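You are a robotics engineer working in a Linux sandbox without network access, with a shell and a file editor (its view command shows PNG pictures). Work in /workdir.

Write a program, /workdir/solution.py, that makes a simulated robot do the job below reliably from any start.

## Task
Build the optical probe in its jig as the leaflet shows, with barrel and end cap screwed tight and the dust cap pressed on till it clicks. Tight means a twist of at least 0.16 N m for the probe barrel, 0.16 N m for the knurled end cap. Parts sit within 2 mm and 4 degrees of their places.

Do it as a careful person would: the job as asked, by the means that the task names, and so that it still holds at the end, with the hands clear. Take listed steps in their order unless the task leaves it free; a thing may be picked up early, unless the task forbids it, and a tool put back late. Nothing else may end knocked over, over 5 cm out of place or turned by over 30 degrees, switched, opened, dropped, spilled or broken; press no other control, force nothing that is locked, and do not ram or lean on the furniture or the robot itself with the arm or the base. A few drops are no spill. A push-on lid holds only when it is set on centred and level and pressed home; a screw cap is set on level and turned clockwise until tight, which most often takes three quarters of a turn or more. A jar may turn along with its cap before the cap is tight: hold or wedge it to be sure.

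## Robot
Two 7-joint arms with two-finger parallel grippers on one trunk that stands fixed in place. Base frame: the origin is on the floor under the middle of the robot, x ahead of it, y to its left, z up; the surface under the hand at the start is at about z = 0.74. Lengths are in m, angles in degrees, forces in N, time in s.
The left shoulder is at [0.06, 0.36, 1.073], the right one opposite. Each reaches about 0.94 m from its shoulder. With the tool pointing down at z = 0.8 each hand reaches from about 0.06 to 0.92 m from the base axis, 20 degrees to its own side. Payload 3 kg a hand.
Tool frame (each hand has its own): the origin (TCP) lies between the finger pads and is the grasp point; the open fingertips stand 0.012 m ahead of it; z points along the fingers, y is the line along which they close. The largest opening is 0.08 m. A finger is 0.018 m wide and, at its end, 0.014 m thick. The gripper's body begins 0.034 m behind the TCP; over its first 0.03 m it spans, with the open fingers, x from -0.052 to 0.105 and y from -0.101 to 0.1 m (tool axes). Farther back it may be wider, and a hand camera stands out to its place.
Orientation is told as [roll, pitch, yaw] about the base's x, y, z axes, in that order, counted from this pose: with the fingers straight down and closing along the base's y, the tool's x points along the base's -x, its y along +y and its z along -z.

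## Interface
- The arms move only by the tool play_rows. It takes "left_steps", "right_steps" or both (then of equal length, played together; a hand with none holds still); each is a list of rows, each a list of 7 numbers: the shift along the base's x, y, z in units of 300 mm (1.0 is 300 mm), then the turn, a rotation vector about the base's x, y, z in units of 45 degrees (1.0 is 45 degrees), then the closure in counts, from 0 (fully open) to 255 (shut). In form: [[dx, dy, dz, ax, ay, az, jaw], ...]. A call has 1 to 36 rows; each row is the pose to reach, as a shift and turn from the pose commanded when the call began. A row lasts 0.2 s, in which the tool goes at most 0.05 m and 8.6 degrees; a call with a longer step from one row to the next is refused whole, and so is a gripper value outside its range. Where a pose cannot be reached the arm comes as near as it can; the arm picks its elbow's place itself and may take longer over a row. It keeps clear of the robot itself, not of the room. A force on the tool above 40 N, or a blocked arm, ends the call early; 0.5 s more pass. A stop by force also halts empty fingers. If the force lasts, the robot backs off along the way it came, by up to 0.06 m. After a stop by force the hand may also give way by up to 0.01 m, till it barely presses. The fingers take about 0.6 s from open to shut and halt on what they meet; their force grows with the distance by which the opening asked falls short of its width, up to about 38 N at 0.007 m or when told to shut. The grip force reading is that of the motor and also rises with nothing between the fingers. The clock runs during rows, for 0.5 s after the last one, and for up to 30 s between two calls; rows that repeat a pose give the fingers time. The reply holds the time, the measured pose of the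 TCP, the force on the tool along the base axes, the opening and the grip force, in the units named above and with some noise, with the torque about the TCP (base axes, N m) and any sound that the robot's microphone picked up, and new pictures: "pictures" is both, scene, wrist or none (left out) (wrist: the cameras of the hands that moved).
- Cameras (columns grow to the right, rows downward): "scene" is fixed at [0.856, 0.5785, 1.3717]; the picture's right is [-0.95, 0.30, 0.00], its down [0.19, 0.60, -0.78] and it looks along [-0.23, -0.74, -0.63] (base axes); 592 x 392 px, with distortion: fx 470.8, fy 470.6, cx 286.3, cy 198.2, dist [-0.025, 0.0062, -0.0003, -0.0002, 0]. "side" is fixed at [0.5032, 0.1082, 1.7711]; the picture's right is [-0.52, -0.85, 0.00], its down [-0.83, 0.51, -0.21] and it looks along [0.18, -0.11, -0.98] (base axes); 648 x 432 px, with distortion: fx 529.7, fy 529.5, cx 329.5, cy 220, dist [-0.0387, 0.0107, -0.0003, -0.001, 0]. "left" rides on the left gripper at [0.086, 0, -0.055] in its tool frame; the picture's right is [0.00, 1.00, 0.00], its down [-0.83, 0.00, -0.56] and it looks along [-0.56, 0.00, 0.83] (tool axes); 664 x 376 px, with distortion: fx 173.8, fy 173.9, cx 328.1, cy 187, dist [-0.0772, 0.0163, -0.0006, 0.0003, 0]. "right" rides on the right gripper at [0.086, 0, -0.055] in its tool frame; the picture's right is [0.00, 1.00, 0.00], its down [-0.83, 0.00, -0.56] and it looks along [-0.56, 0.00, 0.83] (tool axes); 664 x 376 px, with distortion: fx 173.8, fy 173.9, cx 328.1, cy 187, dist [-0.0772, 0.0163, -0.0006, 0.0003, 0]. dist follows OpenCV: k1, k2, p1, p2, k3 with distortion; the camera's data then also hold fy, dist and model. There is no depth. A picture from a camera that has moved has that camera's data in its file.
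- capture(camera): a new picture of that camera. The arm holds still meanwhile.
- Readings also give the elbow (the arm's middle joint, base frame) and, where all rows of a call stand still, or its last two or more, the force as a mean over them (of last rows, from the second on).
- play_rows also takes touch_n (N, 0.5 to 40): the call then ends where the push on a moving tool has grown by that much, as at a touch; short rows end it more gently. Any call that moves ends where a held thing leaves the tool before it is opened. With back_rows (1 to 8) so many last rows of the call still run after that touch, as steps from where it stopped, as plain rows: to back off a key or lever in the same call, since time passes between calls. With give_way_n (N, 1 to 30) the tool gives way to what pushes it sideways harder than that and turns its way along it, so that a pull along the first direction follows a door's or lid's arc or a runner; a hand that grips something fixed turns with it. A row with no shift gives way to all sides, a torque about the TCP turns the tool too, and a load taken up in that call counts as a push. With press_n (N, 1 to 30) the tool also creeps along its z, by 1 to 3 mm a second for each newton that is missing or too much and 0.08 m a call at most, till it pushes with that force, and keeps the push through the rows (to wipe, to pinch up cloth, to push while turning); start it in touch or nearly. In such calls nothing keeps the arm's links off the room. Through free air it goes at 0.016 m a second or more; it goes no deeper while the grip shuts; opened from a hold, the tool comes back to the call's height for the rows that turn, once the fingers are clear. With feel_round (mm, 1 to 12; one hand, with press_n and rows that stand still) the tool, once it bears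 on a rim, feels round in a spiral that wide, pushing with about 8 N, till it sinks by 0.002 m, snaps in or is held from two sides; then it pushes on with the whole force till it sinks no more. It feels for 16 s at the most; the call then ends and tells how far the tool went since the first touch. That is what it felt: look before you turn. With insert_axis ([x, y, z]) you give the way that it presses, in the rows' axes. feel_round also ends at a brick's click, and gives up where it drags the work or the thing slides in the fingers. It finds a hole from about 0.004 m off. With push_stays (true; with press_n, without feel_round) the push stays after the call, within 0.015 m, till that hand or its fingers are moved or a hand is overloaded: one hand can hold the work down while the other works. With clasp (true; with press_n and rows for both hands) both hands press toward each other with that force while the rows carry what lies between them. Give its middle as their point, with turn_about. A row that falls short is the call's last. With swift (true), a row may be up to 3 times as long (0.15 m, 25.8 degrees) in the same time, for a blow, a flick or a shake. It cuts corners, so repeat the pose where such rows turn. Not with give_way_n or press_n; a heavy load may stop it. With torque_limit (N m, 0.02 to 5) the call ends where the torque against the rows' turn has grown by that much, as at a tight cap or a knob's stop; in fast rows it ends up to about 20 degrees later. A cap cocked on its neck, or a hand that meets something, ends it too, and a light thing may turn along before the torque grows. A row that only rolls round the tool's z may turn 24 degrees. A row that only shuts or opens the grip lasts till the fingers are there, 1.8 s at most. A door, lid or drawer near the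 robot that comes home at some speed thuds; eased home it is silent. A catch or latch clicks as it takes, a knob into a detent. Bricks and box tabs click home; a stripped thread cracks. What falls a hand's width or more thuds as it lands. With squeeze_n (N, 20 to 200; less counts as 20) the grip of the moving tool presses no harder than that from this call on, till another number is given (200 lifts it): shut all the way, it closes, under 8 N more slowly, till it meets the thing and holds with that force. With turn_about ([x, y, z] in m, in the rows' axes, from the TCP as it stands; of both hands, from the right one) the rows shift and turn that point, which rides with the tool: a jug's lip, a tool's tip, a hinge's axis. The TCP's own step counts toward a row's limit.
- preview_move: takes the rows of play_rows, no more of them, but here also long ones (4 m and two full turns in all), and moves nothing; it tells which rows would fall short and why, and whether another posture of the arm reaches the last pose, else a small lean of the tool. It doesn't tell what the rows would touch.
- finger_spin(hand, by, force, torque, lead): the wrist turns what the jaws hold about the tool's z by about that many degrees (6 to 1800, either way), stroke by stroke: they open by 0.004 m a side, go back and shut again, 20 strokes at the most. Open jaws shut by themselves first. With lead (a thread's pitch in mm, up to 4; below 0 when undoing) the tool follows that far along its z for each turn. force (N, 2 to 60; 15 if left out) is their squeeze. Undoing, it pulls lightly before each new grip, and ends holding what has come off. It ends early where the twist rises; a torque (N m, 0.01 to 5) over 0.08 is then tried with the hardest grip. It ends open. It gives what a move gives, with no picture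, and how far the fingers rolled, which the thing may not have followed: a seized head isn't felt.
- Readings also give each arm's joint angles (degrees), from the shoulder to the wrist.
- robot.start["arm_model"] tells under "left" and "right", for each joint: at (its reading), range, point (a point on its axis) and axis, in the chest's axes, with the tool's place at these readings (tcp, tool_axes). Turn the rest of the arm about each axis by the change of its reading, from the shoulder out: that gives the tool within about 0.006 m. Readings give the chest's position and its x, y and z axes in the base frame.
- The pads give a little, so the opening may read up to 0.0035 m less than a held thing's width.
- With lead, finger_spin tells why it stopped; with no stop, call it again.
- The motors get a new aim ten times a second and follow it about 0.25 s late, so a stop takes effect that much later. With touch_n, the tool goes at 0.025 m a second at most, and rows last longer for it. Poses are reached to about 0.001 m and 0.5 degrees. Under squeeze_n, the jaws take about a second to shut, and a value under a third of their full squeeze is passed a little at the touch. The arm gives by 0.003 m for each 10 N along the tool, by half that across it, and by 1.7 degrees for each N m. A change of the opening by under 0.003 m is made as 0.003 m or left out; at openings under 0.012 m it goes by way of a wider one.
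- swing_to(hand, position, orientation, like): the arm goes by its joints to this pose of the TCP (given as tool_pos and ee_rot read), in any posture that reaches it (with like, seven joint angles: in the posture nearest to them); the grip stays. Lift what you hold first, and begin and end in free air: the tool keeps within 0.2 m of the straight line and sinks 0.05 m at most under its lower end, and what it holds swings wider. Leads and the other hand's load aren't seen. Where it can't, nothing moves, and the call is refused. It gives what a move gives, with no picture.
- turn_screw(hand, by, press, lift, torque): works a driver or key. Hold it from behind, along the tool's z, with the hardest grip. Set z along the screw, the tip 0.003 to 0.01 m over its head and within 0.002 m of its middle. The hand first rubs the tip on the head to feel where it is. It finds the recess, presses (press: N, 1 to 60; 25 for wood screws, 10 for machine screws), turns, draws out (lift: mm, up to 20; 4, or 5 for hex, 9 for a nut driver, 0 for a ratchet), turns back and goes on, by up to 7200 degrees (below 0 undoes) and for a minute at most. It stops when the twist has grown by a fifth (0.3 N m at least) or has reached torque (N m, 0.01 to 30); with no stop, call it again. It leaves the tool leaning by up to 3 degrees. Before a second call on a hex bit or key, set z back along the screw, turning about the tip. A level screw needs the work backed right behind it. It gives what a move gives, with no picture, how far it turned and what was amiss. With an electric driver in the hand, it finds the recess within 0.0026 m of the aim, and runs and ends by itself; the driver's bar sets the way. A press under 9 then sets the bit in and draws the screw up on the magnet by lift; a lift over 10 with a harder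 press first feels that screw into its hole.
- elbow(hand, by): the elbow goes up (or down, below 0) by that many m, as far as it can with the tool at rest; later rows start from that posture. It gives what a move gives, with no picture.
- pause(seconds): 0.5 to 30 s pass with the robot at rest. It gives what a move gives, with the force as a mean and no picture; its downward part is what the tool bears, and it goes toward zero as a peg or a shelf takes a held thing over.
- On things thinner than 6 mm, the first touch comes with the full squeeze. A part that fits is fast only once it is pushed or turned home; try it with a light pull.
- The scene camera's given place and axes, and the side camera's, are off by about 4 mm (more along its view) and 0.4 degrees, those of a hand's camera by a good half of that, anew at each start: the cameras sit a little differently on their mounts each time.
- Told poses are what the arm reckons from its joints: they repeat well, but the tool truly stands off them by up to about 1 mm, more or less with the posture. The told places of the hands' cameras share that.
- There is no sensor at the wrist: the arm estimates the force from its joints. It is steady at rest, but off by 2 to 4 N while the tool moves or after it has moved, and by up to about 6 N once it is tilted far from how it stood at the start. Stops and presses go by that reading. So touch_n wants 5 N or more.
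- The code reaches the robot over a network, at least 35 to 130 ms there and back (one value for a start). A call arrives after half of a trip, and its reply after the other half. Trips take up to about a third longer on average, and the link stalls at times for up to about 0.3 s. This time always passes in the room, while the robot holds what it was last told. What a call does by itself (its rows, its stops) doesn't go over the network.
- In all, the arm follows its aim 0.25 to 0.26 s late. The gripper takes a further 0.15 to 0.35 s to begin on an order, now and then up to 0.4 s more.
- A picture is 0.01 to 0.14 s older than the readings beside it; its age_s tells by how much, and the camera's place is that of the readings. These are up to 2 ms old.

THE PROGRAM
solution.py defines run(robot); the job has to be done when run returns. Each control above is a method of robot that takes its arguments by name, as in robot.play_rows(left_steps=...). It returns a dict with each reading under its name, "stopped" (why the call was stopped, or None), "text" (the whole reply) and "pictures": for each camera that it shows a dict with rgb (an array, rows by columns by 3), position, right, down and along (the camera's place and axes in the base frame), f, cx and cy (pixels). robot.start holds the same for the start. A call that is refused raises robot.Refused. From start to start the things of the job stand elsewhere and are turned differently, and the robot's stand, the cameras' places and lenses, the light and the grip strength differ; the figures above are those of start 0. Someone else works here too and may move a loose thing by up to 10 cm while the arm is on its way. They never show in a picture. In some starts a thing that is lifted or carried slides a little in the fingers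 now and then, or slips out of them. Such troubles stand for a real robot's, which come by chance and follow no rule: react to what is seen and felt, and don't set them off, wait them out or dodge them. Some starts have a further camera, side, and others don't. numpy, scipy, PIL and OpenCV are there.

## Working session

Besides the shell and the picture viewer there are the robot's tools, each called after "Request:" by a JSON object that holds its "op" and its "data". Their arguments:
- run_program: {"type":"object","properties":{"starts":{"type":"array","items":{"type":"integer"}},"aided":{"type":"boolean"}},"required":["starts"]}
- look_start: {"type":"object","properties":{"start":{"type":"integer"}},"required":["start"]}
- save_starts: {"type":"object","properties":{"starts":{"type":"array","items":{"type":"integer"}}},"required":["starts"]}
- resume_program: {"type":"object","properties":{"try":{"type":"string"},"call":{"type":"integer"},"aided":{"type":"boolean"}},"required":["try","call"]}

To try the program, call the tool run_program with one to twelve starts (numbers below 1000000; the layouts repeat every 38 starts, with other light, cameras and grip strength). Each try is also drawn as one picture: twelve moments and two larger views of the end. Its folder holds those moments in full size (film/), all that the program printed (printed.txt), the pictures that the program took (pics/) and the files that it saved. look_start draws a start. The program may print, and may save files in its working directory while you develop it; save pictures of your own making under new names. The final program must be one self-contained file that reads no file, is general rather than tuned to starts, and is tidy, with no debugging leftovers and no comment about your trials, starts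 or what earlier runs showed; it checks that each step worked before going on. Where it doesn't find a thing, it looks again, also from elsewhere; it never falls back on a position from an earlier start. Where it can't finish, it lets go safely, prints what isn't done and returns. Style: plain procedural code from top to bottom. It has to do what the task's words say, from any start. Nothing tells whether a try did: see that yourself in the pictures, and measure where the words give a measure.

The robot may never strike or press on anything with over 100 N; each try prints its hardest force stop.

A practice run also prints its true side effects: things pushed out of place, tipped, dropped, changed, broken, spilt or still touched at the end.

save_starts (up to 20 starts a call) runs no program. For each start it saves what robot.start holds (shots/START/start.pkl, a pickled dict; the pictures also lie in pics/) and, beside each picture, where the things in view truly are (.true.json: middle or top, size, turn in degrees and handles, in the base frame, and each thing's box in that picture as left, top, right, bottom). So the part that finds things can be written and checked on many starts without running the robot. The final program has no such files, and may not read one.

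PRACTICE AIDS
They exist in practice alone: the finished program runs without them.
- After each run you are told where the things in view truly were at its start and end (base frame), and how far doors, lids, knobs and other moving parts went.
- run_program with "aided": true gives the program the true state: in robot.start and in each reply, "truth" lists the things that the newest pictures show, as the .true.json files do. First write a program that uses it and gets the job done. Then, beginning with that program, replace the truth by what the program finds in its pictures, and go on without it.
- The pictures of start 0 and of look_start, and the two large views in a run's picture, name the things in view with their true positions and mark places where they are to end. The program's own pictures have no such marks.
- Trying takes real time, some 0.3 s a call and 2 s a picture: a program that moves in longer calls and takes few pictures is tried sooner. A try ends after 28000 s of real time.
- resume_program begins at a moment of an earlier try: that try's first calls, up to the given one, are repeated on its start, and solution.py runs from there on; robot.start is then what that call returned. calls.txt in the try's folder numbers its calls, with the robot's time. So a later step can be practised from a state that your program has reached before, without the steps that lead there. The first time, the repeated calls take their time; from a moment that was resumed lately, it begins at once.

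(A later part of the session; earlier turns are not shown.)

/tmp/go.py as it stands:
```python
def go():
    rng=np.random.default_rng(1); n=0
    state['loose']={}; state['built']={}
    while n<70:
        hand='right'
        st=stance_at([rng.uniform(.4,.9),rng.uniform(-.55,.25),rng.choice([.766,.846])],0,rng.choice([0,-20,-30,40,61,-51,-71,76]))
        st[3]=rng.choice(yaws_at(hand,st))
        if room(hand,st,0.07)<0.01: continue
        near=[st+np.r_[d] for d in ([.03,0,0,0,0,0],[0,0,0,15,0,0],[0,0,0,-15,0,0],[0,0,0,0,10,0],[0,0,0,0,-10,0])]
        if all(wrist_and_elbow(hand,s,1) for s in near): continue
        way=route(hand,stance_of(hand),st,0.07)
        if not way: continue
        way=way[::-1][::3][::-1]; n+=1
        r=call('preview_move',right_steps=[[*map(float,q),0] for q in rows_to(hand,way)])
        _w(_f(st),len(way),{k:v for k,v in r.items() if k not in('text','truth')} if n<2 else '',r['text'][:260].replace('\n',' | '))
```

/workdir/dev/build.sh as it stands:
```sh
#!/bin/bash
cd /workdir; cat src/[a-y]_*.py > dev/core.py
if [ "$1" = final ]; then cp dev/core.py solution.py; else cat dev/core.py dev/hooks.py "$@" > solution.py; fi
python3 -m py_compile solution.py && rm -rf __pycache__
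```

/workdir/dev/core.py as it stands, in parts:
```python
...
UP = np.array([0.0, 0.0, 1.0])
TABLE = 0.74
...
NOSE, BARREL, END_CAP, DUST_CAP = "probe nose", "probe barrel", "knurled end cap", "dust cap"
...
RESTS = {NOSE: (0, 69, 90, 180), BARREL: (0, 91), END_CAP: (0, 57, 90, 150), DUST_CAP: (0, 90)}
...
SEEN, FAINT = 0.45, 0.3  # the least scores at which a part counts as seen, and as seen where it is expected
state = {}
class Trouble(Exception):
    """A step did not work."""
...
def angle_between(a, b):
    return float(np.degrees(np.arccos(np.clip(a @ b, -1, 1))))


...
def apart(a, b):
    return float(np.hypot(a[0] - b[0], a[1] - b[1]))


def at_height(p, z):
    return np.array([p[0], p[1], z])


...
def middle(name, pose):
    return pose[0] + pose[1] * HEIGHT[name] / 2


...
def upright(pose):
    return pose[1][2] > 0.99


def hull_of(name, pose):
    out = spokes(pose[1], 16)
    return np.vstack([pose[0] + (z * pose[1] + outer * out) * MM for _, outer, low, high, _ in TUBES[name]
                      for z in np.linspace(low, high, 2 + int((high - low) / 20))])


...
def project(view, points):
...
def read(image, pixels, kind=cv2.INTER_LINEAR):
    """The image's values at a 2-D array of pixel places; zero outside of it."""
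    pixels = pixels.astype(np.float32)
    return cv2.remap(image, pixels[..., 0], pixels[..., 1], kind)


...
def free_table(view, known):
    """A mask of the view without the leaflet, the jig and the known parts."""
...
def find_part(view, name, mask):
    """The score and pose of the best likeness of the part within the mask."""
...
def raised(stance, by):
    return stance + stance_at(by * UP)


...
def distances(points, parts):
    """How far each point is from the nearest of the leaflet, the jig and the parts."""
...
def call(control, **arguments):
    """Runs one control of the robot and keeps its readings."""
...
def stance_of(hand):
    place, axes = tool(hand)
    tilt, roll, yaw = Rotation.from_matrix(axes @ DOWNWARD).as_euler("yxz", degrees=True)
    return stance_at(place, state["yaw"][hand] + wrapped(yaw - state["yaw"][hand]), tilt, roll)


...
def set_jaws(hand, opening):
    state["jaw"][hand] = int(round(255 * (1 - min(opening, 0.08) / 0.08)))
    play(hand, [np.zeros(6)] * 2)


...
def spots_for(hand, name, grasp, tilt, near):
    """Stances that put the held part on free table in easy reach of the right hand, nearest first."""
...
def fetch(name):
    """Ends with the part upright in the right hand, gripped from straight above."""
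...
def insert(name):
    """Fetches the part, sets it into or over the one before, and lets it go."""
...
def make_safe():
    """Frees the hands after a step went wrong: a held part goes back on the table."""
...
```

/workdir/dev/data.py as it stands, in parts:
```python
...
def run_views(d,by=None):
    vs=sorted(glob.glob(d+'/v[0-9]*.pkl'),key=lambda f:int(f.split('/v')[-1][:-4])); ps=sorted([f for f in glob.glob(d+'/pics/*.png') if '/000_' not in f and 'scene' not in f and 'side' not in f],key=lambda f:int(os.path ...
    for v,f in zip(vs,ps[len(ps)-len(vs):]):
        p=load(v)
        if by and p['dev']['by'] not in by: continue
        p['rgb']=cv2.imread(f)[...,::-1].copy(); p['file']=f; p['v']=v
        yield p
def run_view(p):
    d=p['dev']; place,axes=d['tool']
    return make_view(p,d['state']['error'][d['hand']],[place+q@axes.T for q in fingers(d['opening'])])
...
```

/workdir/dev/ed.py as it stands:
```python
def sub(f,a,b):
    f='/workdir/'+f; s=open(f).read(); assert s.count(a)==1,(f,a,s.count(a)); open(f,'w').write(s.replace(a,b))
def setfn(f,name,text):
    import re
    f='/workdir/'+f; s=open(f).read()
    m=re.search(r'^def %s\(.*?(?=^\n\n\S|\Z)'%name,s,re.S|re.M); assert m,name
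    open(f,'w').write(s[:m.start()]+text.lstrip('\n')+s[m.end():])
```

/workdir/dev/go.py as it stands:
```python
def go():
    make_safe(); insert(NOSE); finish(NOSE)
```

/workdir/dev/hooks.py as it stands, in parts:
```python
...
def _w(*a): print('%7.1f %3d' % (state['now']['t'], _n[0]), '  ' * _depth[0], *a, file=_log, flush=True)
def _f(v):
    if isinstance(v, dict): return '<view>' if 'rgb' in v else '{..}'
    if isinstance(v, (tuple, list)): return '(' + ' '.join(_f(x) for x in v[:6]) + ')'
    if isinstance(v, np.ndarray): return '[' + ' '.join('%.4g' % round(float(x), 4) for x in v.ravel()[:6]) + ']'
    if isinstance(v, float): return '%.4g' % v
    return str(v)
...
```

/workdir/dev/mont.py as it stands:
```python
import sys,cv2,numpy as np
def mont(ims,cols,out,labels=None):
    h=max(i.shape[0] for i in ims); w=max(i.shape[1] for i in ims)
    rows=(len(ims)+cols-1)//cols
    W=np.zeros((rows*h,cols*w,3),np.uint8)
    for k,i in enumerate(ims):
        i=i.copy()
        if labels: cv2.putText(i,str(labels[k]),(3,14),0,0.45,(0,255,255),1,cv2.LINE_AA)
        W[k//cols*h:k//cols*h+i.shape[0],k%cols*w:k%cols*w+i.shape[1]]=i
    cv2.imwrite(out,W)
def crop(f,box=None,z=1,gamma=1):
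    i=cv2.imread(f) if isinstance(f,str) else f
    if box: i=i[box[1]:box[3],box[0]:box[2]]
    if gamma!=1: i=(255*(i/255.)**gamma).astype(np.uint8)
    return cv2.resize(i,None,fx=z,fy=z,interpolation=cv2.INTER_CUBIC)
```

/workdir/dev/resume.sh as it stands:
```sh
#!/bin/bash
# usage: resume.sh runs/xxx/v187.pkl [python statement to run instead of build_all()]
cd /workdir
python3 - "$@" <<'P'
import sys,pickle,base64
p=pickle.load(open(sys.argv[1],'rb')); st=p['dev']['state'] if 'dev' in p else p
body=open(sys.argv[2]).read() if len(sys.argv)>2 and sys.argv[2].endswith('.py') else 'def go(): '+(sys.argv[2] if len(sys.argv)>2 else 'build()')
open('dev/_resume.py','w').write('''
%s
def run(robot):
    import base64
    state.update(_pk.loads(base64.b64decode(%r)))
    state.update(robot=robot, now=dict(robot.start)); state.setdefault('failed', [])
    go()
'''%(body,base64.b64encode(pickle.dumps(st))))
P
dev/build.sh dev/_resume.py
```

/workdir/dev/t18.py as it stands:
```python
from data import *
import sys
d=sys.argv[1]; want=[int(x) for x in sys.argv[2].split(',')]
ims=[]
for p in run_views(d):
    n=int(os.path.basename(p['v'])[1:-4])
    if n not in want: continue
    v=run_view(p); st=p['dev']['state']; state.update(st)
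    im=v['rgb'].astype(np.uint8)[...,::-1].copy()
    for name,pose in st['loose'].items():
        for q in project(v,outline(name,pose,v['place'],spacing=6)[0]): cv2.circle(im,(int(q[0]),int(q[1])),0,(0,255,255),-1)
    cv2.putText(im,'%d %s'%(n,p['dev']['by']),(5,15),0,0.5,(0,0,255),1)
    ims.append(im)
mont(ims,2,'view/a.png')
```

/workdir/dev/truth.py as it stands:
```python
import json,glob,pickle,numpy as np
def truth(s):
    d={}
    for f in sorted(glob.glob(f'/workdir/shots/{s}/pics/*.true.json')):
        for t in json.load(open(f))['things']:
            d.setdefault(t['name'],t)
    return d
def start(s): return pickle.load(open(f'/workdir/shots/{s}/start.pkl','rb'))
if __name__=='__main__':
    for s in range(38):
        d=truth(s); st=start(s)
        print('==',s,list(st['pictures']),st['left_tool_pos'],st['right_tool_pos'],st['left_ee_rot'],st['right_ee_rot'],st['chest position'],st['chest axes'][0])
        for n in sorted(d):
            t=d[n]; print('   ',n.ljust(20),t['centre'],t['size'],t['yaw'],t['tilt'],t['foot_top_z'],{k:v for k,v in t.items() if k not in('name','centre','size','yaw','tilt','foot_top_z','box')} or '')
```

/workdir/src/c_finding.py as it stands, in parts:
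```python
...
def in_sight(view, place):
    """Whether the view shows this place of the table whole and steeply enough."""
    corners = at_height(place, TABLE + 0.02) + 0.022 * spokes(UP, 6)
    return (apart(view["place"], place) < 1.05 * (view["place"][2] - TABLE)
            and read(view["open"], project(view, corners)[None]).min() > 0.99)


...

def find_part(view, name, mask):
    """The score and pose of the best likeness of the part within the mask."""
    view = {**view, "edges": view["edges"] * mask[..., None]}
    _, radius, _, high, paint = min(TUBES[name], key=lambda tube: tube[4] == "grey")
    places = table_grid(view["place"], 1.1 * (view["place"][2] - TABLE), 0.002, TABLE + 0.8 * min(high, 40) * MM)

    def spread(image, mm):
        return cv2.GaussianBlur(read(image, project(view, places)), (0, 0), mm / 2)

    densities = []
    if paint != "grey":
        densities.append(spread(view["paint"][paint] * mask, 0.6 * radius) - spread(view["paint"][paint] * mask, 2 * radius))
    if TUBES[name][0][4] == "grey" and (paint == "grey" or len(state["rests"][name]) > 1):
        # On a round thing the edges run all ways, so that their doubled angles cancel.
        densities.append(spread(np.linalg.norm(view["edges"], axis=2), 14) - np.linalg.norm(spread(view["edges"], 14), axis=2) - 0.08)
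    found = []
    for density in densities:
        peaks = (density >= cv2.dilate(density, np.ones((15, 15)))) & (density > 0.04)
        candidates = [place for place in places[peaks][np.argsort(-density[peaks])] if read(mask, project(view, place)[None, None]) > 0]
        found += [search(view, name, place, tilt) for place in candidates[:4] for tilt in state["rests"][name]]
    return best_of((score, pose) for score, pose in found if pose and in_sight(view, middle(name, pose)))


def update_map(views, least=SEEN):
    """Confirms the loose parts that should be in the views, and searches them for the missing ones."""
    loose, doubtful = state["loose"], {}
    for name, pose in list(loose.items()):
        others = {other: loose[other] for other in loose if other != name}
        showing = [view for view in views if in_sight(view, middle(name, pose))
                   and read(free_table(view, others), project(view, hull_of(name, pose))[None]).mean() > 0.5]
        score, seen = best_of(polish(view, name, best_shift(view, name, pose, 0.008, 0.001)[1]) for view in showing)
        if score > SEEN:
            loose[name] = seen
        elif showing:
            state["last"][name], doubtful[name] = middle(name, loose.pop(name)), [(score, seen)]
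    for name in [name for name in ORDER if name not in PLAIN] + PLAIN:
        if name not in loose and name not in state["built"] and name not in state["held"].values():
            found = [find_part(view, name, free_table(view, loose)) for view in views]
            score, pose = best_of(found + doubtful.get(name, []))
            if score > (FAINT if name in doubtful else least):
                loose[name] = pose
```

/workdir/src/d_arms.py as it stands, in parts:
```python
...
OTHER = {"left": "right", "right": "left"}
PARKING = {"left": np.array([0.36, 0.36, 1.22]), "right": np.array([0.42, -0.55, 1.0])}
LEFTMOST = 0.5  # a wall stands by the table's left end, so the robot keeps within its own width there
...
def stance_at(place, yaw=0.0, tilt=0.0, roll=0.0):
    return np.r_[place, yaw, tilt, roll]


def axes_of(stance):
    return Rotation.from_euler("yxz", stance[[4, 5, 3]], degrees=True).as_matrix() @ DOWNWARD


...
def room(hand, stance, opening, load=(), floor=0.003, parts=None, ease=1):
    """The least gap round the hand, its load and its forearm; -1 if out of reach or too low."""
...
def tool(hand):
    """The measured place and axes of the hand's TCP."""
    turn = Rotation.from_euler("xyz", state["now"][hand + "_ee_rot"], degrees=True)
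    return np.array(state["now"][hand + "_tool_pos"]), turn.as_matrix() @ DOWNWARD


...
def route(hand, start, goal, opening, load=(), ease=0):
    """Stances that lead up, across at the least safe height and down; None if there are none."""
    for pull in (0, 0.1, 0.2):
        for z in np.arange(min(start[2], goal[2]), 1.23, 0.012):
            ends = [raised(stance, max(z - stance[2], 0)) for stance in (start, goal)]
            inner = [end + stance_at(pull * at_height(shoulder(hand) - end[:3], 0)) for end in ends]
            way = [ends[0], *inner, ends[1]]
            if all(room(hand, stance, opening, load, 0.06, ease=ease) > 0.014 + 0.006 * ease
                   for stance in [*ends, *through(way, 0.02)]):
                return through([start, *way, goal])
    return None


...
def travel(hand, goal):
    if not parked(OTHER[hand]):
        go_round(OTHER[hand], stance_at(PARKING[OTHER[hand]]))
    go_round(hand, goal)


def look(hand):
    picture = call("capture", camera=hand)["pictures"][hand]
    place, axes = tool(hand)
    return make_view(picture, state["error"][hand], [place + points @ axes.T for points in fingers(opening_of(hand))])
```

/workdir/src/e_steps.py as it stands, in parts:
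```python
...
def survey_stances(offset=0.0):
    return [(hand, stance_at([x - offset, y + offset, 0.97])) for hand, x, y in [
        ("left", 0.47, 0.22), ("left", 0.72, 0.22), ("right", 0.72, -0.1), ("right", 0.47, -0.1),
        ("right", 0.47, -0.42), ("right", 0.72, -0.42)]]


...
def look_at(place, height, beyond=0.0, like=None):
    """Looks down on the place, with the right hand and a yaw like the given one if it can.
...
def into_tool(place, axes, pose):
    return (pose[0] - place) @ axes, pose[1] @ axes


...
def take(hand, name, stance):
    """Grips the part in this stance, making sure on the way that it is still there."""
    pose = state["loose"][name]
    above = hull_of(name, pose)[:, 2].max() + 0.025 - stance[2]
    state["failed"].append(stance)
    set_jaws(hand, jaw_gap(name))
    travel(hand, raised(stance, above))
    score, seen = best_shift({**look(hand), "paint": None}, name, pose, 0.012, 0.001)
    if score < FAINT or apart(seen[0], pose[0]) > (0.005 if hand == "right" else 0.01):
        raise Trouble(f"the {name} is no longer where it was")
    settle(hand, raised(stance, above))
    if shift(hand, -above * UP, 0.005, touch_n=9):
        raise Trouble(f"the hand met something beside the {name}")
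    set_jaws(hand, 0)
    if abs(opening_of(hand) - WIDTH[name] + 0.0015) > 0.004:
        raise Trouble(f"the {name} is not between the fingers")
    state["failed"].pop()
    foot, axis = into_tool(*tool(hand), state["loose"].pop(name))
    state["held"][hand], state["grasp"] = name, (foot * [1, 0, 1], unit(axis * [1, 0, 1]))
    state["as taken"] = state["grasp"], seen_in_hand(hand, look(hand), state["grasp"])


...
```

```bash
cd /workdir && python3 dev/t18.py runs/026_start29 3,5,7,21,23,28; ls runs/026_start29/v*
```

```text
runs/026_start29/v005.pkl
runs/026_start29/v007.pkl
runs/026_start29/v009.pkl
runs/026_start29/v011.pkl
runs/026_start29/v013.pkl
runs/026_start29/v015.pkl
runs/026_start29/v018.pkl
runs/026_start29/v020.pkl
runs/026_start29/v023.pkl
runs/026_start29/v028.pkl
```

View /workdir/view/a.png

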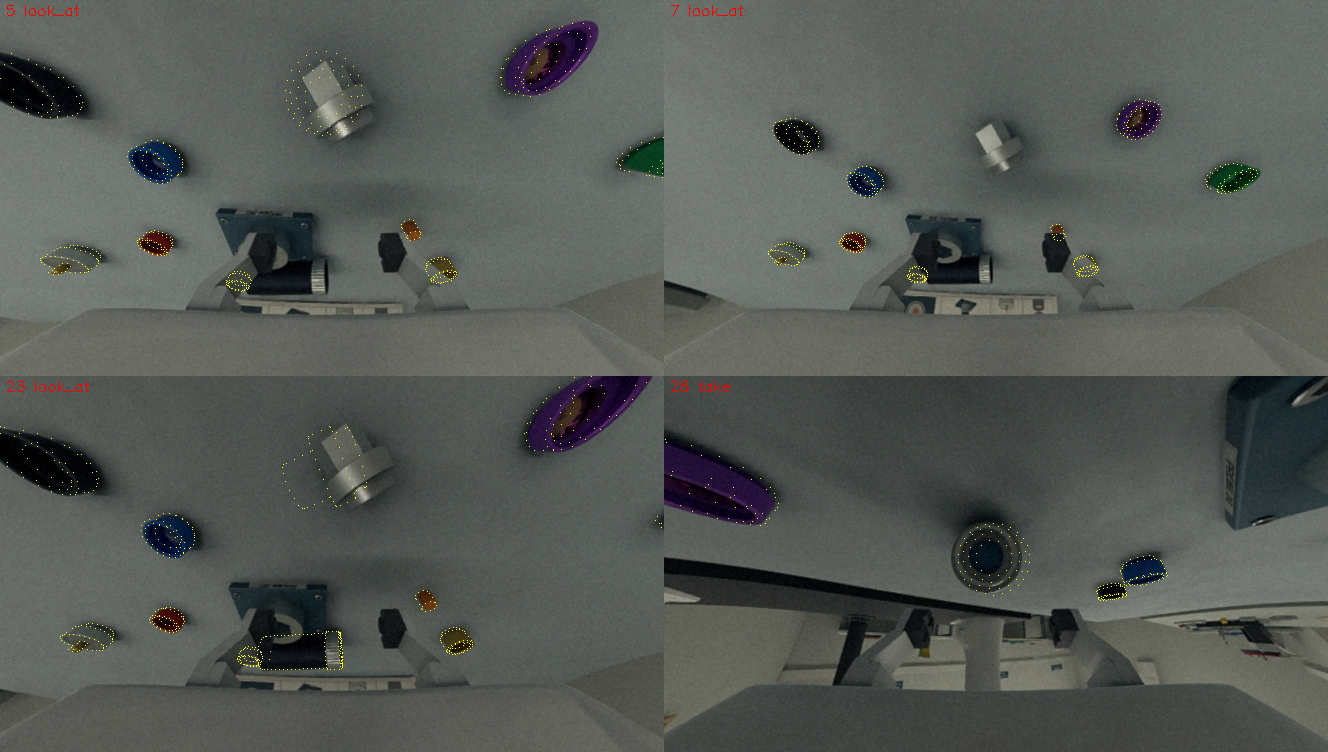

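```bash
cd /workdir && cat /tmp/dryall.txt | cut -c1-300; cat > dev/t23.py <<'E'
from data import *
import sys,collections
S=collections.defaultdict(list)
for d in ['runs/020_start0','runs/020_start3','runs/020_start14','runs/020_start29','runs/020_start6','runs/020_start1']:
  ps=list(run_views(d,['survey','look_at','hunt']))
  st=[p for p in ps if p['dev']['by']=='look_at'][0]['dev']['state']
  for p in ps[:7]:
    v=run_view(p); state.update(st); state['rests']=RESTS
    m=free_table(v,st['loose'])
    for n in (NOSE,END_CAP,'pressure ring','black baffle ring',BARREL):
        s,q=find_part(v,n,m); S[n].append(s)
        if s>0.3: print(d[-7:],os.path.basename(p['v']),n,round(s,2),middle(n,q).round(2),round(angle_between(q[1],UP)),'nearest %.3f'%distances(middle(n,q)[None],st['loose'])[0])
for n in S: print(n,len(S[n]),np.percentile(S[n],[50,75,90,100]).round(2))
E
time python3 dev/t23.py
```

```text
Still running in the background as job /tmp/bash_jobs.1000/0a3ce9c04316 (pid 5174).
```

```bash
cat /tmp/bash_jobs.1000/0a3ce9c04316/stdout | tail -50; cat /tmp/bash_jobs.1000/0a3ce9c04316/stderr | tail -4; cat /tmp/dryall.txt | cut -c1-300
```

```text
_start0 v005.pkl probe nose 0.3 [0.79 0.05 0.76] 90 nearest 0.035
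_start0 v005.pkl pressure ring 0.4 [0.79 0.02 0.76] 90 nearest 0.017
_start0 v010.pkl knurled end cap 0.34 [ 0.53 -0.19  0.76] 150 nearest 0.000
_start0 v010.pkl pressure ring 0.3 [ 0.52 -0.19  0.76] 90 nearest 0.002
_start0 v014.pkl probe nose 0.31 [ 0.7  -0.48  0.76] 180 nearest 0.000
_start3 v003.pkl pressure ring 0.3 [0.6  0.29 0.76] 57 nearest 0.003
_start3 v005.pkl probe nose 0.35 [0.79 0.09 0.76] 90 nearest 0.033
_start3 v005.pkl pressure ring 0.44 [0.78 0.08 0.76] 90 nearest 0.018
_start3 v008.pkl pressure ring 0.31 [0.71 0.02 0.76] 57 nearest 0.024
_start3 v010.pkl probe nose 0.31 [ 0.51 -0.09  0.76] 180 nearest 0.000
_start3 v010.pkl knurled end cap 0.32 [ 0.52 -0.1   0.76] 150 nearest 0.000
_start3 v010.pkl pressure ring 0.33 [ 0.51 -0.07  0.76] 90 nearest 0.018
_start3 v014.pkl probe nose 0.3 [ 0.72 -0.48  0.76] 180 nearest 0.007
_start3 v014.pkl knurled end cap 0.31 [ 0.72 -0.47  0.76] 150 nearest 0.000
start14 v005.pkl pressure ring 0.3 [0.83 0.24 0.76] 57 nearest 0.030
start14 v012.pkl knurled end cap 0.32 [ 0.64 -0.45  0.76] 150 nearest 0.000
start14 v012.pkl pressure ring 0.35 [ 0.63 -0.44  0.76] 57 nearest 0.005
start29 v005.pkl probe nose 0.38 [0.91 0.15 0.76] 69 nearest 0.034
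_start6 v005.pkl pressure ring 0.3 [ 0.66 -0.    0.76] 90 nearest 0.002
_start6 v008.pkl knurled end cap 0.33 [ 0.73 -0.35  0.76] 150 nearest 0.000
_start6 v008.pkl pressure ring 0.3 [ 0.73 -0.35  0.75] 0 nearest 0.000
_start1 v005.pkl pressure ring 0.42 [0.83 0.06 0.76] 57 nearest -0.003
_start1 v008.pkl probe nose 0.36 [ 0.69 -0.31  0.76] 180 nearest 0.007
_start1 v008.pkl knurled end cap 0.38 [ 0.69 -0.3   0.76] 150 nearest 0.000
_start1 v008.pkl pressure ring 0.37 [ 0.69 -0.29  0.76] 57 nearest 0.008
_start1 v010.pkl knurled end cap 0.32 [ 0.52 -0.28  0.76] 150 nearest 0.012
_start1 v010.pkl pressure ring 0.32 [ 0.53 -0.28  0.76] 57 nearest 0.006
probe nose 42 [0.24 0.28 0.31 0.38]
knurled end cap 42 [0.22 0.28 0.32 0.38]
pressure ring 42 [0.26 0.3  0.34 0.44]
black baffle ring 42 [0.   0.   0.09 0.29]
probe barrel 42 [0.   0.   0.   0.25]

real	12m34.146s
user	11m45.721s
sys	0m1.905s
38
4 [ 0.61 -0.1 ] 17s red aper:r-6/0>(0.75 -0.26 8/0 0) dust cap:r79/-20>(0.75 -0.32 93/-20 0) FAIL at purple filter cell: there is no free way for the right hand [ 0.496  0.267  0.76  -4.814  0.     0.   ]
```

```bash
cd /workdir && python3 - <<'E'
import sys; sys.path.insert(0,'dev')
from ed import *
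sub('src/d_arms.py','np.array([0.36, 0.36, 1.22])','np.array([0.33, 0.38, 1.33])')
sub('src/d_arms.py','np.arange(min(start[2], goal[2]), 1.23, 0.012)','np.arange(min(start[2], goal[2], 1.19), 1.2, 0.012)')
sub('src/c_finding.py','''def find_part(view, name, mask):''','''def shows(view, mask, name, pose):
    """Whether the part in this pose is in sight and mostly within the mask."""
    return in_sight(view, middle(name, pose)) and read(mask, project(view, hull_of(name, pose))[None]).mean() > 0.5


def find_part(view, name, mask):''')
sub('src/c_finding.py','if pose and in_sight(view, middle(name, pose)))','if pose and shows(view, mask, name, pose))')
sub('src/c_finding.py','''        showing = [view for view in views if in_sight(view, middle(name, pose))
                   and read(free_table(view, others), project(view, hull_of(name, pose))[None]).mean() > 0.5]
''','''        showing = [view for view in views if shows(view, free_table(view, others), name, pose)]
''')
setfn('src/e_steps.py','hunt','''def look_around(offset):
    views = []
    for hand, stance in survey_stances(offset)[::-1]:
        if room(hand, stance, 0.08) > 0.015:
            travel(hand, stance)
            views.append(look(hand))
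    return views


def hunt(name):
    """Looks for a missing part, which may have fallen over: where it last was, and then all over the table."""
    for offset in [None] * (name in state["last"]) + [0.0, 0.06, -0.05]:
        if offset is None:
            views = [look_at(at_height(state["last"].pop(name), TABLE), 0.2, 0.05)]
        else:
            views = look_around(offset)
        for rests, least in [(state["rests"][name], SEEN), (RESTS[name], FAINT + 0.05 * (offset is None))]:
            state["rests"][name] = rests
            update_map(views, least)
            if name in state["loose"]:
                return
    raise Trouble(f"the {name} was not found")
''')
sub('src/e_steps.py','''    if score < FAINT or apart(seen[0], pose[0]) > (0.005 if hand == "right" else 0.01):
        raise Trouble(f"the {name} is no longer where it was")
''','''    rough = hand == "left" or name != BARREL and not upright(pose)
    if score < FAINT or apart(seen[0], pose[0]) > (0.011 if rough else 0.005):
        raise Trouble(f"the {name} is no longer where it was")
    if rough:
        sideways = axes_of(stance)[:, 1] * (axes_of(stance)[:, 1] @ (seen[0] - pose[0]))
        stance, pose = stance + stance_at(sideways), (pose[0] + sideways, pose[1])
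''')
sub('src/e_steps.py','''    foot, axis = into_tool(*tool(hand), state["loose"].pop(name))''','''    del state["loose"][name]
    foot, axis = into_tool(*tool(hand), pose)''')
E
dev/resume.sh runs/020_start29/v222.pkl dev/go.py
```

```text
(no output)
```

Request:
{"op": "resume_program", "data": {"try": "020_start29", "call": 222, "aided": true}}

```text
start 29: the program ran to its end; ended at 578 s after 73 calls; force stops 0; side effects: none; picture: runs/027_start29/film.png
truly, at the start (base frame, m): probe nose middle [0.55, -0.102, 0.764], turned -44.0 degrees; blue lens cell middle [0.547, -0.248, 0.751], turned 61.0 degrees; spacer tube middle [0.722, 0.125, 0.753], turned 112.0 degrees; red aperture stop middle [0.687, -0.323, 0.749], turned 22.0 degrees; green lens cell middle [0.509, 0.259, 0.75], turned -123.0 degrees; black baffle ring middle [0.489, -0.316, 0.749], turned -106.0 degrees; purple filter cell middle [0.445, 0.079, 0.749], turned -9.0 degrees; pressure ring middle [0.785, -0.221, 0.749], turned 57.0 degrees; probe barrel middle [0.731, -0.125, 0.765], turned -87.0 degrees; knurled end cap middle [0.739, -0.483, 0.757], turned -114.0 degrees; dust cap middle [0.816, -0.057, 0.75], turned -4.0 degrees; probe leaflet middle [0.973, -0.1, 0.873], turned -90.0 degrees
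truly, at the end (base frame, m): probe nose middle [0.66, -0.15, 0.776], turned -150.0 degrees; blue lens cell middle [0.547, -0.248, 0.751], turned 61.0 degrees; spacer tube middle [0.722, 0.125, 0.753], turned 112.0 degrees; red aperture stop middle [0.687, -0.323, 0.749], turned 22.0 degrees; green lens cell middle [0.509, 0.259, 0.75], turned -123.0 degrees; black baffle ring middle [0.489, -0.316, 0.749], turned -106.0 degrees; purple filter cell middle [0.445, 0.079, 0.749], turned -9.0 degrees; pressure ring middle [0.785, -0.221, 0.749], turned 57.0 degrees; probe barrel middle [0.73, -0.125, 0.765], turned -135.0 degrees; knurled end cap middle [0.739, -0.483, 0.757], turned -114.0 degrees; dust cap middle [0.632, 0.04, 0.75], turned -6.0 degrees; probe leaflet middle [0.973, -0.1, 0.873], turned -90.0 degrees
```

```bash
cd /workdir && d=runs/$(ls runs | tail -1); grep -vE "push_in|feel_top|  -> None$|-> 0|-> -0|insert|fetch" $d/log.txt | sed -E 's/ +/ /g' | cut -c1-170 | head -70
```

```text
 409.4 0 make_safe
 414.2 3 locate probe nose
 416.3 5 hunt probe nose
 486.9 23 -> ([0.4675 -0.0895 0.7559] [0.7493 0.5568 0.3584]) truth err [ 0.9 -0.8 1.7] tilt 69/69 az 79
 486.9 23 move_aside probe nose ([0.4675 -0.0895 0.7559] [0.7493 0.5568 0.3584])
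 486.9 23 take right probe nose [0.4975 -0.0672 0.7742 216.6 -30 0]
 504.9 26 elbow right [0.281, -0.3319, 1.3119] [0.519 -0.0738 0.8346 149.8 -20.7 0]
 513.6 32 -> None grasp (([-0.0233 -0 0.0351] [0.6293 0 -0.7771]) ([-0.0207 -0.0008 0.0381] [0.5521 -0 -0.8338])) o=0.0483
 513.6 32 put_down right [0.4779 -0.0769 0.7814 123.7 39 0]
 526.0 37 locate probe nose
 530.6 39 -> ([0.4796 -0.0799 0.74] [0 0 1]) truth err [-0.4 2.1 0.5] tilt 0/0
 530.6 39 take right probe nose [0.4796 -0.0799 0.779 3.72 0 0]
 543.6 48 -> None grasp (([-0.0002 0 0.0391] [0 0 -1]) ([-0.004 0.0016 0.0404] [0.0249 0 -0.9997])) o=0.0489
 543.6 48 key_in
 543.6 48 hex_yaw
 551.3 53 check_grasp right
 551.3 54 -> (0.6004 [0.0009 -0.0002 -0.0001] 0.3538) truth err [-0.4 1.6 0.6] tilt 0/0
 556.5 58 check_grasp right
 556.5 59 -> (0.4974 [0.0018 -0.0001 -0.0007] 1.251) truth err [-0.3 1.7 -0. ] tilt 1/0
 556.5 59 -> -28.99 truth -28.9
 562.4 63 press 10 10
 564.9 64 -> None togo 0.2 [0.6592 -0.1493 0.7913 -29.1 -0.2 -0.1] F[-1.4, 0.0, 1.5] o=0.0489
 564.9 64 press 10 8
 567.1 65 -> None togo 0.1 [0.6594 -0.1492 0.7912 -29 -0.2 0.2] F[-2.6, -2.7, 8.9] o=0.0489
 569.6 67 finish probe nose
 572.1 69 press 8 12
 575.1 70 -> None [0.659 -0.1477 0.8132 -29.1 0.2 0.1] F[-4.2, -1.3, 8.8] o=0.0300
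 578.0 73 -> None off [-0.04 0.22] truth err [-0.6 2.1 0.5] tilt 0/0
```

```bash
cd /workdir && cat > dev/drop.py <<'E'

def build():
    rng = np.random.default_rng(int(state['jig'][0] * 1e5))
    for name in DROPS:
        try:
            fetch(name)
            spot = next(spots_for('right', name, state['grasp'], 0, stance_of('right')))
            spot[4] = rng.choice([-35, 40, 55]); spot = raised(spot, rng.uniform(0.06, 0.1))
            travel('right', spot)
            del state['held']['right']; set_jaws('right', 0.08); call('pause', seconds=2)
            state['last'][name], state['rests'][name] = tool('right')[0], RESTS[name]
            _w('DROPPED', name, _f(spot))
        except Trouble as t:
            _w('setup failed', t); make_safe(); continue
        for k in range(3):
            try:
                make_safe(); fetch(name); _w('RECOVERED', name); break
            except Trouble as t: pass
        try: make_safe()
        except Trouble: pass
DROPS = ['blue lens cell', END_CAP, DUST_CAP, 'pressure ring', 'black baffle ring', 'spacer tube']
E
dev/build.sh dev/drop.py; cat > dev/dropsum.sh <<'E'
#!/bin/bash
for d in /workdir/runs/$1*; do echo "== $d"; grep -E "DROPPED|RECOVERED|TROUBLE|hunt|NO ROUTE|failed|tilt [0-9]{2}|/[0-9]{2}|put_down" $d/log.txt | sed -E 's/ +/ /g; s/\(\[.*\]\) truth/truth/' | cut -c1-${2:-120}; done
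E
chmod +x dev/dropsum.sh
```

```text
(no output)
```

Request:
{"op": "run_program", "data": {"starts": [0,29], "aided": true}}

```text
start 0: the program ran to its end; ended at 1895 s after 945 calls; force stops 1, the hardest at 40 N; side effects: none; picture: runs/028_start0/film.png
truly, at the start (base frame, m): probe nose middle [0.626, 0.003, 0.764], turned 94.0 degrees; blue lens cell middle [0.827, -0.381, 0.751], turned 55.0 degrees; spacer tube middle [0.816, -0.105, 0.753], turned -174.0 degrees; red aperture stop middle [0.713, -0.354, 0.749], turned -59.0 degrees; green lens cell middle [0.509, -0.051, 0.75], turned 134.0 degrees; black baffle ring middle [0.767, -0.229, 0.749], turned -65.0 degrees; purple filter cell middle [0.74, 0.138, 0.749], turned -39.0 degrees; pressure ring middle [0.533, -0.205, 0.749], turned 61.0 degrees; probe barrel middle [0.755, -0.005, 0.765], turned -48.0 degrees; knurled end cap middle [0.698, -0.495, 0.757], turned 1.0 degrees; dust cap middle [0.575, -0.272, 0.75], turned 178.0 degrees
truly, at the end (base frame, m): 
Not done: probe nose, blue lens cell, spacer tube, red aperture stop, green lens cell, black baffle ring, purple filter cell, pressure ring, probe barrel, knurled end cap, dust cap.

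start 29: the program ran to its end; ended at 898 s after 439 calls; force stops 0; side effects: none; picture: runs/028_start29/film.png
truly, at the start (base frame, m): probe nose middle [0.55, -0.102, 0.764], turned -44.0 degrees; blue lens cell middle [0.547, -0.248, 0.751], turned 61.0 degrees; spacer tube middle [0.722, 0.125, 0.753], turned 112.0 degrees; red aperture stop middle [0.687, -0.323, 0.749], turned 22.0 degrees; green lens cell middle [0.509, 0.259, 0.75], turned -123.0 degrees; black baffle ring middle [0.489, -0.316, 0.749], turned -106.0 degrees; purple filter cell middle [0.445, 0.079, 0.749], turned -9.0 degrees; pressure ring middle [0.785, -0.221, 0.749], turned 57.0 degrees; probe barrel middle [0.731, -0.125, 0.765], turned -87.0 degrees; knurled end cap middle [0.739, -0.483, 0.757], turned -114.0 degrees; dust cap middle [0.816, -0.057, 0.75], turned -4.0 degrees; probe leaflet middle [0.973, -0.1, 0.873], turned -90.0 degrees
truly, at the end (base frame, m): probe nose middle [0.55, -0.102, 0.764], turned -44.0 degrees; blue lens cell middle [0.481, -0.23, 0.751], turned 64.0 degrees; spacer tube middle [0.571, 0.1, 0.753], turned 118.0 degrees; red aperture stop middle [0.687, -0.323, 0.749], turned 22.0 degrees; green lens cell middle [0.509, 0.259, 0.75], turned -123.0 degrees; black baffle ring middle [0.51, -0.32, 0.749], turned 141.0 degrees; purple filter cell middle [0.445, 0.079, 0.749], turned -9.0 degrees; pressure ring middle [0.467, -0.397, 0.749], turned -38.0 degrees; probe barrel middle [0.731, -0.125, 0.765], turned -87.0 degrees; knurled end cap middle [0.751, -0.47, 0.757], turned -128.0 degrees; dust cap middle [0.631, 0.04, 0.75], turned -7.0 degrees
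Not done: probe nose, blue lens cell, spacer tube, red aperture stop, green lens cell, black baffle ring, purple filter cell, pressure ring, probe barrel, knurled end cap, dust cap.
```

```bash
cd /workdir && dev/dropsum.sh 028
```

```text
== /workdir/runs/028_start0
 92.6 41 DROPPED blue lens cell [0.7502 -0.41 0.846 -4.145 -35 0]
 94.7 43 hunt blue lens cell
 102.6 47 -> truth err [1.3 0.2 0. ] tilt 180/180 az -122
 114.2 53 put_down right [0.69 -0.29 0.7573 96.34 -10 0]
 127.2 59 -> truth err [0.9 1.2 0. ] tilt 180/180 az 138
 148.4 66 put_down right [0.69 -0.29 0.7559 -83.66 0 0]
 159.1 72 -> truth err [1. 1.5 0. ] tilt 180/180 az -162
 180.4 78 put_down right [0.69 -0.29 0.7559 -83.66 0 0]
 191.3 84 -> truth err [1.5 1.7 0. ] tilt 180/180 az -102
 213.2 94 put_down right [0.69 -0.29 0.7559 -83.66 0 0]
 224.5 100 -> truth err [0.9 1.4 0. ] tilt 180/180 az -41
 246.2 109 put_down right [0.69 -0.29 0.7559 -83.66 0 0]
 255.4 113 TROUBLE the blue lens cell could not be stood upright within reach
 259.3 117 -> truth err [0.7 1.6 0. ] tilt 180/180 az 18
 280.4 126 put_down right [0.69 -0.29 0.7559 -83.66 0 0]
 291.7 132 -> truth err [1.5 1.6 0. ] tilt 180/180 az 70
 310.6 138 put_down right [0.69 -0.29 0.7559 -83.66 0 0]
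 322.2 144 -> truth err [1.7 1.6 0. ] tilt 180/180 az 144
 338.9 150 put_down right [0.69 -0.29 0.7559 -83.66 0 0]
 350.3 156 -> truth err [0.6 0.8 0. ] tilt 180/180 az -156
 368.8 162 put_down right [0.69 -0.29 0.7559 -83.66 0 0]
 381.0 168 -> truth err [0.8 1. 0. ] tilt 180/180 az -81
 398.0 174 put_down right [0.69 -0.29 0.7559 -83.66 0 0]
 407.8 178 TROUBLE the blue lens cell could not be stood upright within reach
 411.5 182 -> truth err [1.2 0.9 0. ] tilt 180/180 az -22
 429.9 190 put_down right [0.69 -0.29 0.7559 -83.66 0 0]
 441.2 196 -> truth err [1.5 1.4 0. ] tilt 180/180 az 39
 457.6 202 put_down right [0.69 -0.29 0.7559 -83.66 0 0]
 469.2 208 -> truth err [0.7 1. 0. ] tilt 180/180 az 114
 490.9 218 put_down right [0.69 -0.29 0.7559 -83.66 0 0]
 502.4 224 -> truth err [1.8 1.8 0. ] tilt 180/180 az 175
 522.9 234 put_down right [0.69 -0.29 0.7559 -83.66 0 0]
 534.6 240 -> truth err [1. 1.1 0. ] tilt 180/180 az -124
 550.5 246 put_down right [0.69 -0.29 0.7559 -83.66 0 0]
 560.1 250 TROUBLE the blue lens cell could not be stood upright within reach
 585.1 267 DROPPED knurled end cap [0.6905 -0.4998 0.8219 17.47 -35 0]
 585.1 267 hunt knurled end cap
 606.1 281 RECOVERED knurled end cap
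 606.1 281 put_down right [0.7203 -0.4999 0.7604 18.02 0.1 0]
 634.0 298 DROPPED dust cap [0.5697 -0.2599 0.8352 -18.91 55 0]
 634.0 298 hunt dust cap
 639.6 302 -> truth err [1.4 1.1 0. ] tilt 90/90 az 90
 651.0 310 put_down right [0.5987 -0.2531 0.7559 -79.51 0 0]
 663.3 316 -> truth err [1. 1. 0.] tilt 90/90 az 90
 676.6 326 put_down right [0.5987 -0.2531 0.7559 -79.51 0 0]
 688.2 333 -> truth err [1. 1.9 0. ] tilt 90/90 az 90
 701.8 343 put_down right [0.5987 -0.2531 0.7559 -79.51 0 0]
 712.9 349 -> truth err [1. 2.1 0. ] tilt 87/90 az 89
 727.1 359 put_down right [0.5987 -0.2531 0.7559 -79.51 0 0]
 738.0 365 -> truth err [1. 2. 0.] tilt 87/90 az 89
 750.7 374 put_down right [0.5987 -0.2531 0.7559 -79.51 0 0]
 759.4 378 TROUBLE the dust cap could not be stood upright within reach
 763.6 382 -> truth err [1.1 1.3 0. ] tilt 87/90 az -91
 775.1 390 put_down right [0.6013 -0.2669 0.7559 -79.51 0 0]
 785.2 396 -> truth err [1.4 1.8 0. ] tilt 90/90 az 90
 797.6 405 put_down right [0.5987 -0.2531 0.7559 -79.51 0 0]
 808.8 411 -> truth err [1.4 1.9 0. ] tilt 87/90 az -91
 822.9 421 put_down right [0.6013 -0.2669 0.7559 -79.51 0 0]
 832.8 427 -> truth err [1.5 1.3 0. ] tilt 90/90 az 90
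 846.4 437 put_down right [0.5987 -0.2531 0.7559 -79.51 0 0]
 856.9 443 -> truth err [1.1 1. 0. ] tilt 90/90 az 91
 870.6 453 put_down right [0.5987 -0.2531 0.7559 -79.51 0 0]
 879.4 457 TROUBLE the dust cap could not be stood upright within reach
 883.5 461 -> truth err [0.8 1.2 0. ] tilt 87/90 az 89
 896.5 470 put_down right [0.5987 -0.2531 0.7559 -79.51 0 0]
 907.3 476 -> truth err [1. 2.2 0. ] tilt 87/90 az 89
 917.4 482 put_down right [0.5987 -0.2531 0.7559 -79.51 0 0]
 928.0 488 -> truth err [0.7 1.7 0. ] tilt 87/90 az 89
 943.1 498 put_down right [0.5987 -0.2531 0.7559 -79.51 0 0]
 953.7 504 -> truth err [1.2 1.6 0. ] tilt 87/90 az -91
 963.8 510 put_down right [0.6013 -0.2669 0.7559 -79.51 0 0]
 974.4 516 -> truth err [3.2 2.9 0. ] tilt 90/90 az 1
 988.3 523 put_down right [0.5987 -0.2531 0.7559 100.5 0 0]
 999.2 527 TROUBLE the dust cap could not be stood upright within reach
 1024.6 544 DROPPED pressure ring [0.5404 -0.2001 0.8335 -11.57 -35 0]
 1026.7 546 hunt pressure ring
 1032.7 550 -> truth err [2.6 5. 0. ] tilt 180/180 az -110
 1054.5 557 put_down right [0.54 -0.23 0.7559 -74.85 0 0]
 1066.5 563 hunt pressure ring
 1075.2 567 -> truth err [8.6 1. 9.4] tilt 180/57 az 147
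 1098.0 578 TROUBLE the pressure ring is not between the fingers
 1110.1 584 -> truth err [0.6 1.1 0. ] tilt 179/180 az -39
 1135.5 594 put_down right [0.54 -0.23 0.7559 -74.85 0 0]
 1147.9 600 -> truth err [5.8 2.5 9.4] tilt 180/57 az -114
 1163.6 608 TROUBLE the pressure ring is not between the fingers
 1168.5 612 -> truth err [0.7 1.3 0. ] tilt 180/180 az 33
 1188.5 618 put_down right [0.54 -0.23 0.7559 -74.85 0 0]
 1200.4 624 -> truth err [0.1 1.3 9.4] tilt 180/57 az 104
 1219.8 632 TROUBLE the pressure ring is not between the fingers
 1250.1 650 DROPPED black baffle ring [0.6301 -0.3198 0.8393 64.01 55 0]
 1250.1 650 hunt black baffle ring
 1293.0 668 -> truth err [-209.4 -236.5 0. ] tilt 0/180
 1314.4 678 put_down right [0.57 -0.47 0.7559 77.83 0 0]
 1326.1 684 -> truth err [-196. -241.6 0. ] tilt 0/180
 1345.0 691 put_down right [0.57 -0.47 0.7559 77.83 0 0]
 1357.3 697 -> truth err [-195.7 -241.4 0. ] tilt 0/180
 1380.1 707 put_down right [0.57 -0.47 0.7559 77.83 0 0]
 1392.2 713 -> truth err [-195.8 -242. 0. ] tilt 0/180
 1410.5 719 put_down right [0.57 -0.47 0.7559 77.83 0 0]
 1422.3 725 -> truth err [-196.8 -241.9 0. ] tilt 0/180
 1440.6 731 put_down right [0.57 -0.47 0.7559 77.83 0 0]
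 1450.7 735 TROUBLE the black baffle ring could not be stood upright within reach
 1454.6 739 -> truth err [-195.6 -241.5 0. ] tilt 0/180
 1477.2 749 put_down right [0.57 -0.47 0.7559 77.83 0 0]
 1488.7 755 -> truth err [-196.1 -241.5 0. ] tilt 0/180
 1508.0 761 put_down right [0.57 -0.47 0.7559 77.83 0 0]
 1519.5 767 -> truth err [-195.7 -241.8 0. ] tilt 0/180
 1542.2 777 put_down right [0.57 -0.47 0.7559 77.83 0 0]
 1553.9 783 -> truth err [-195.8 -241.5 0. ] tilt 0/180
 1575.8 790 put_down right [0.57 -0.47 0.7559 77.83 0 0]
 1587.4 796 -> truth err [-196.4 -241.9 0. ] tilt 0/180
 1611.3 806 put_down right [0.57 -0.47 0.7559 77.83 0 0]
 1621.3 810 TROUBLE the black baffle ring could not be stood upright within reach
 1625.0 814 -> truth err [-196.2 -240.7 0. ] tilt 0/180
 1649.5 824 put_down right [0.57 -0.47 0.7559 77.83 0 0]
 1661.0 830 -> truth err [-196.1 -241.9 0. ] tilt 0/180
 1684.9 840 put_down right [0.57 -0.47 0.7559 77.83 0 0]
 1696.9 846 -> truth err [-194.8 -241.2 0. ] tilt 0/180
 1719.9 856 put_down right [0.57 -0.47 0.7559 77.83 0 0]
 1731.8 862 -> truth err [-196.4 -241.3 0. ] tilt 0/180
 1757.8 872 put_down right [0.57 -0.47 0.7559 77.83 0 0]
 1769.4 878 -> truth err [-196.1 -240.8 0. ] tilt 0/180
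 1794.7 887 put_down right [0.57 -0.47 0.7559 77.83 0 0]
 1804.9 891 TROUBLE the black baffle ring could not be stood upright within reach
 1823.8 905 put_down right [0.6 0.07 0.763 128.5 10 0]
 1856.6 921 DROPPED spacer tube [0.6003 0.0696 0.83 -51.47 -35 0]
 1858.7 923 hunt spacer tube
 1878.0 937 RECOVERED spacer tube
 1878.0 937 put_down right [0.5997 0.0703 0.7634 -51.47 -0.1 0]
== /workdir/runs/028_start29
 97.4 44 DROPPED blue lens cell [0.4798 -0.23 0.8442 -12.8 40 0]
 97.4 44 hunt blue lens cell
 111.8 54 RECOVERED blue lens cell
 111.8 54 put_down right [0.4803 -0.2299 0.7601 17.2 -0.1 0]
 131.5 66 NO ROUTE right [0.7385 -0.4818 0.7603 4.6 0.1 0] [0.7501 -0.47 0.8236 -9.058 55 0] [ 0.134 0.134 0.126 0.1 -1.
 131.5 66 setup failed there is no free way for the right hand
 131.5 66 put_down right [0.7501 -0.47 0.7603 -9.058 0.1 0]
 161.8 83 put_down right [0.63 0.04 0.7583 185.1 20 0]
 190.5 100 NO ROUTE right [0.6305 0.0422 0.7565 5.5 -0.2 -0.1] [0.6307 0.0401 0.8348 5.059 40 0] [ 0.112 0.107 0.102 0.0
 190.5 100 setup failed there is no free way for the right hand
 190.5 100 put_down right [0.6307 0.0401 0.7565 5.059 -0.2 0]
 203.5 106 hunt pressure ring
 209.0 110 -> truth err [-3.1 2.8 9.4] tilt 0/57
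 233.4 121 put_down right [0.6 -0.3513 0.7656 -88.94 49 0]
 276.7 144 DROPPED pressure ring [0.5993 -0.35 0.8279 1.061 40 0]
 276.7 144 hunt pressure ring
 320.9 162 -> truth err [-1.2 2.2 0. ] tilt 180/180 az -12
 336.5 170 put_down right [0.48 -0.38 0.7559 -92.73 0 0]
 347.5 176 -> truth err [ 16.2 -12.9 11. ] tilt 180/90 az -6
 356.5 179 TROUBLE the pressure ring is no longer where it was
 362.0 183 -> truth err [-4. -1.5 9.4] tilt 180/57 az 58
 378.0 192 TROUBLE the pressure ring is not between the fingers
 386.4 198 -> truth err [-22.4 -6.4 9.4] tilt 180/57 az -83
 399.2 204 TROUBLE the pressure ring is not between the fingers
 426.0 221 DROPPED black baffle ring [0.4802 -0.3198 0.8416 35.44 -35 0]
 428.1 223 hunt black baffle ring
 437.9 227 -> truth err [-1.5 1.7 0. ] tilt 180/180 az 33
 452.8 230 TROUBLE the black baffle ring is no longer where it was
 457.0 234 hunt black baffle ring
 465.8 238 -> truth err [-1.1 2.2 0. ] tilt 180/180 az 32
 487.6 248 put_down right [0.51 -0.32 0.7559 95.08 0 0]
 499.9 254 -> truth err [-0.4 1.9 0. ] tilt 180/180 az -58
 518.8 260 put_down right [0.51 -0.32 0.7559 95.08 0 0]
 531.4 266 -> truth err [-1.1 2.1 0. ] tilt 180/180 az -147
 555.0 276 put_down right [0.51 -0.32 0.7559 95.08 0 0]
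 567.2 282 -> truth err [-0.3 1.5 0. ] tilt 180/180 az 124
 589.8 292 put_down right [0.51 -0.32 0.7559 95.08 0 0]
 602.2 298 -> truth err [-0.5 2.1 0. ] tilt 180/180 az 35
 625.0 308 put_down right [0.51 -0.32 0.7559 95.08 0 0]
 635.5 312 TROUBLE the black baffle ring could not be stood upright within reach
 639.4 316 -> truth err [-0.5 1.6 0. ] tilt 180/180 az -54
 657.5 322 put_down right [0.51 -0.32 0.7559 95.08 0 0]
 669.7 328 -> truth err [-0.8 1.7 0. ] tilt 180/180 az -144
 692.2 338 put_down right [0.51 -0.32 0.7559 95.08 0 0]
 704.5 344 -> truth err [0. 1.2 0. ] tilt 180/180 az 128
 725.6 353 put_down right [0.51 -0.32 0.7559 95.08 0 0]
 737.8 359 -> truth err [-0.2 1.7 0. ] tilt 180/180 az 39
 760.2 369 put_down right [0.51 -0.32 0.7559 95.08 0 0]
 772.4 375 -> truth err [-0.6 1.6 0. ] tilt 180/180 az -50
 794.5 384 put_down right [0.51 -0.32 0.7559 95.08 0 0]
 805.6 388 TROUBLE the black baffle ring could not be stood upright within reach
 830.3 401 put_down left [0.57 0.1 0.763 2.987 0 0]
 863.4 417 DROPPED spacer tube [0.5704 0.0999 0.8551 -17.95 55 0]
 863.4 417 hunt spacer tube
 881.3 431 RECOVERED spacer tube
 881.3 431 put_down right [0.5702 0.1 0.7631 12.05 0.1 0]
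```

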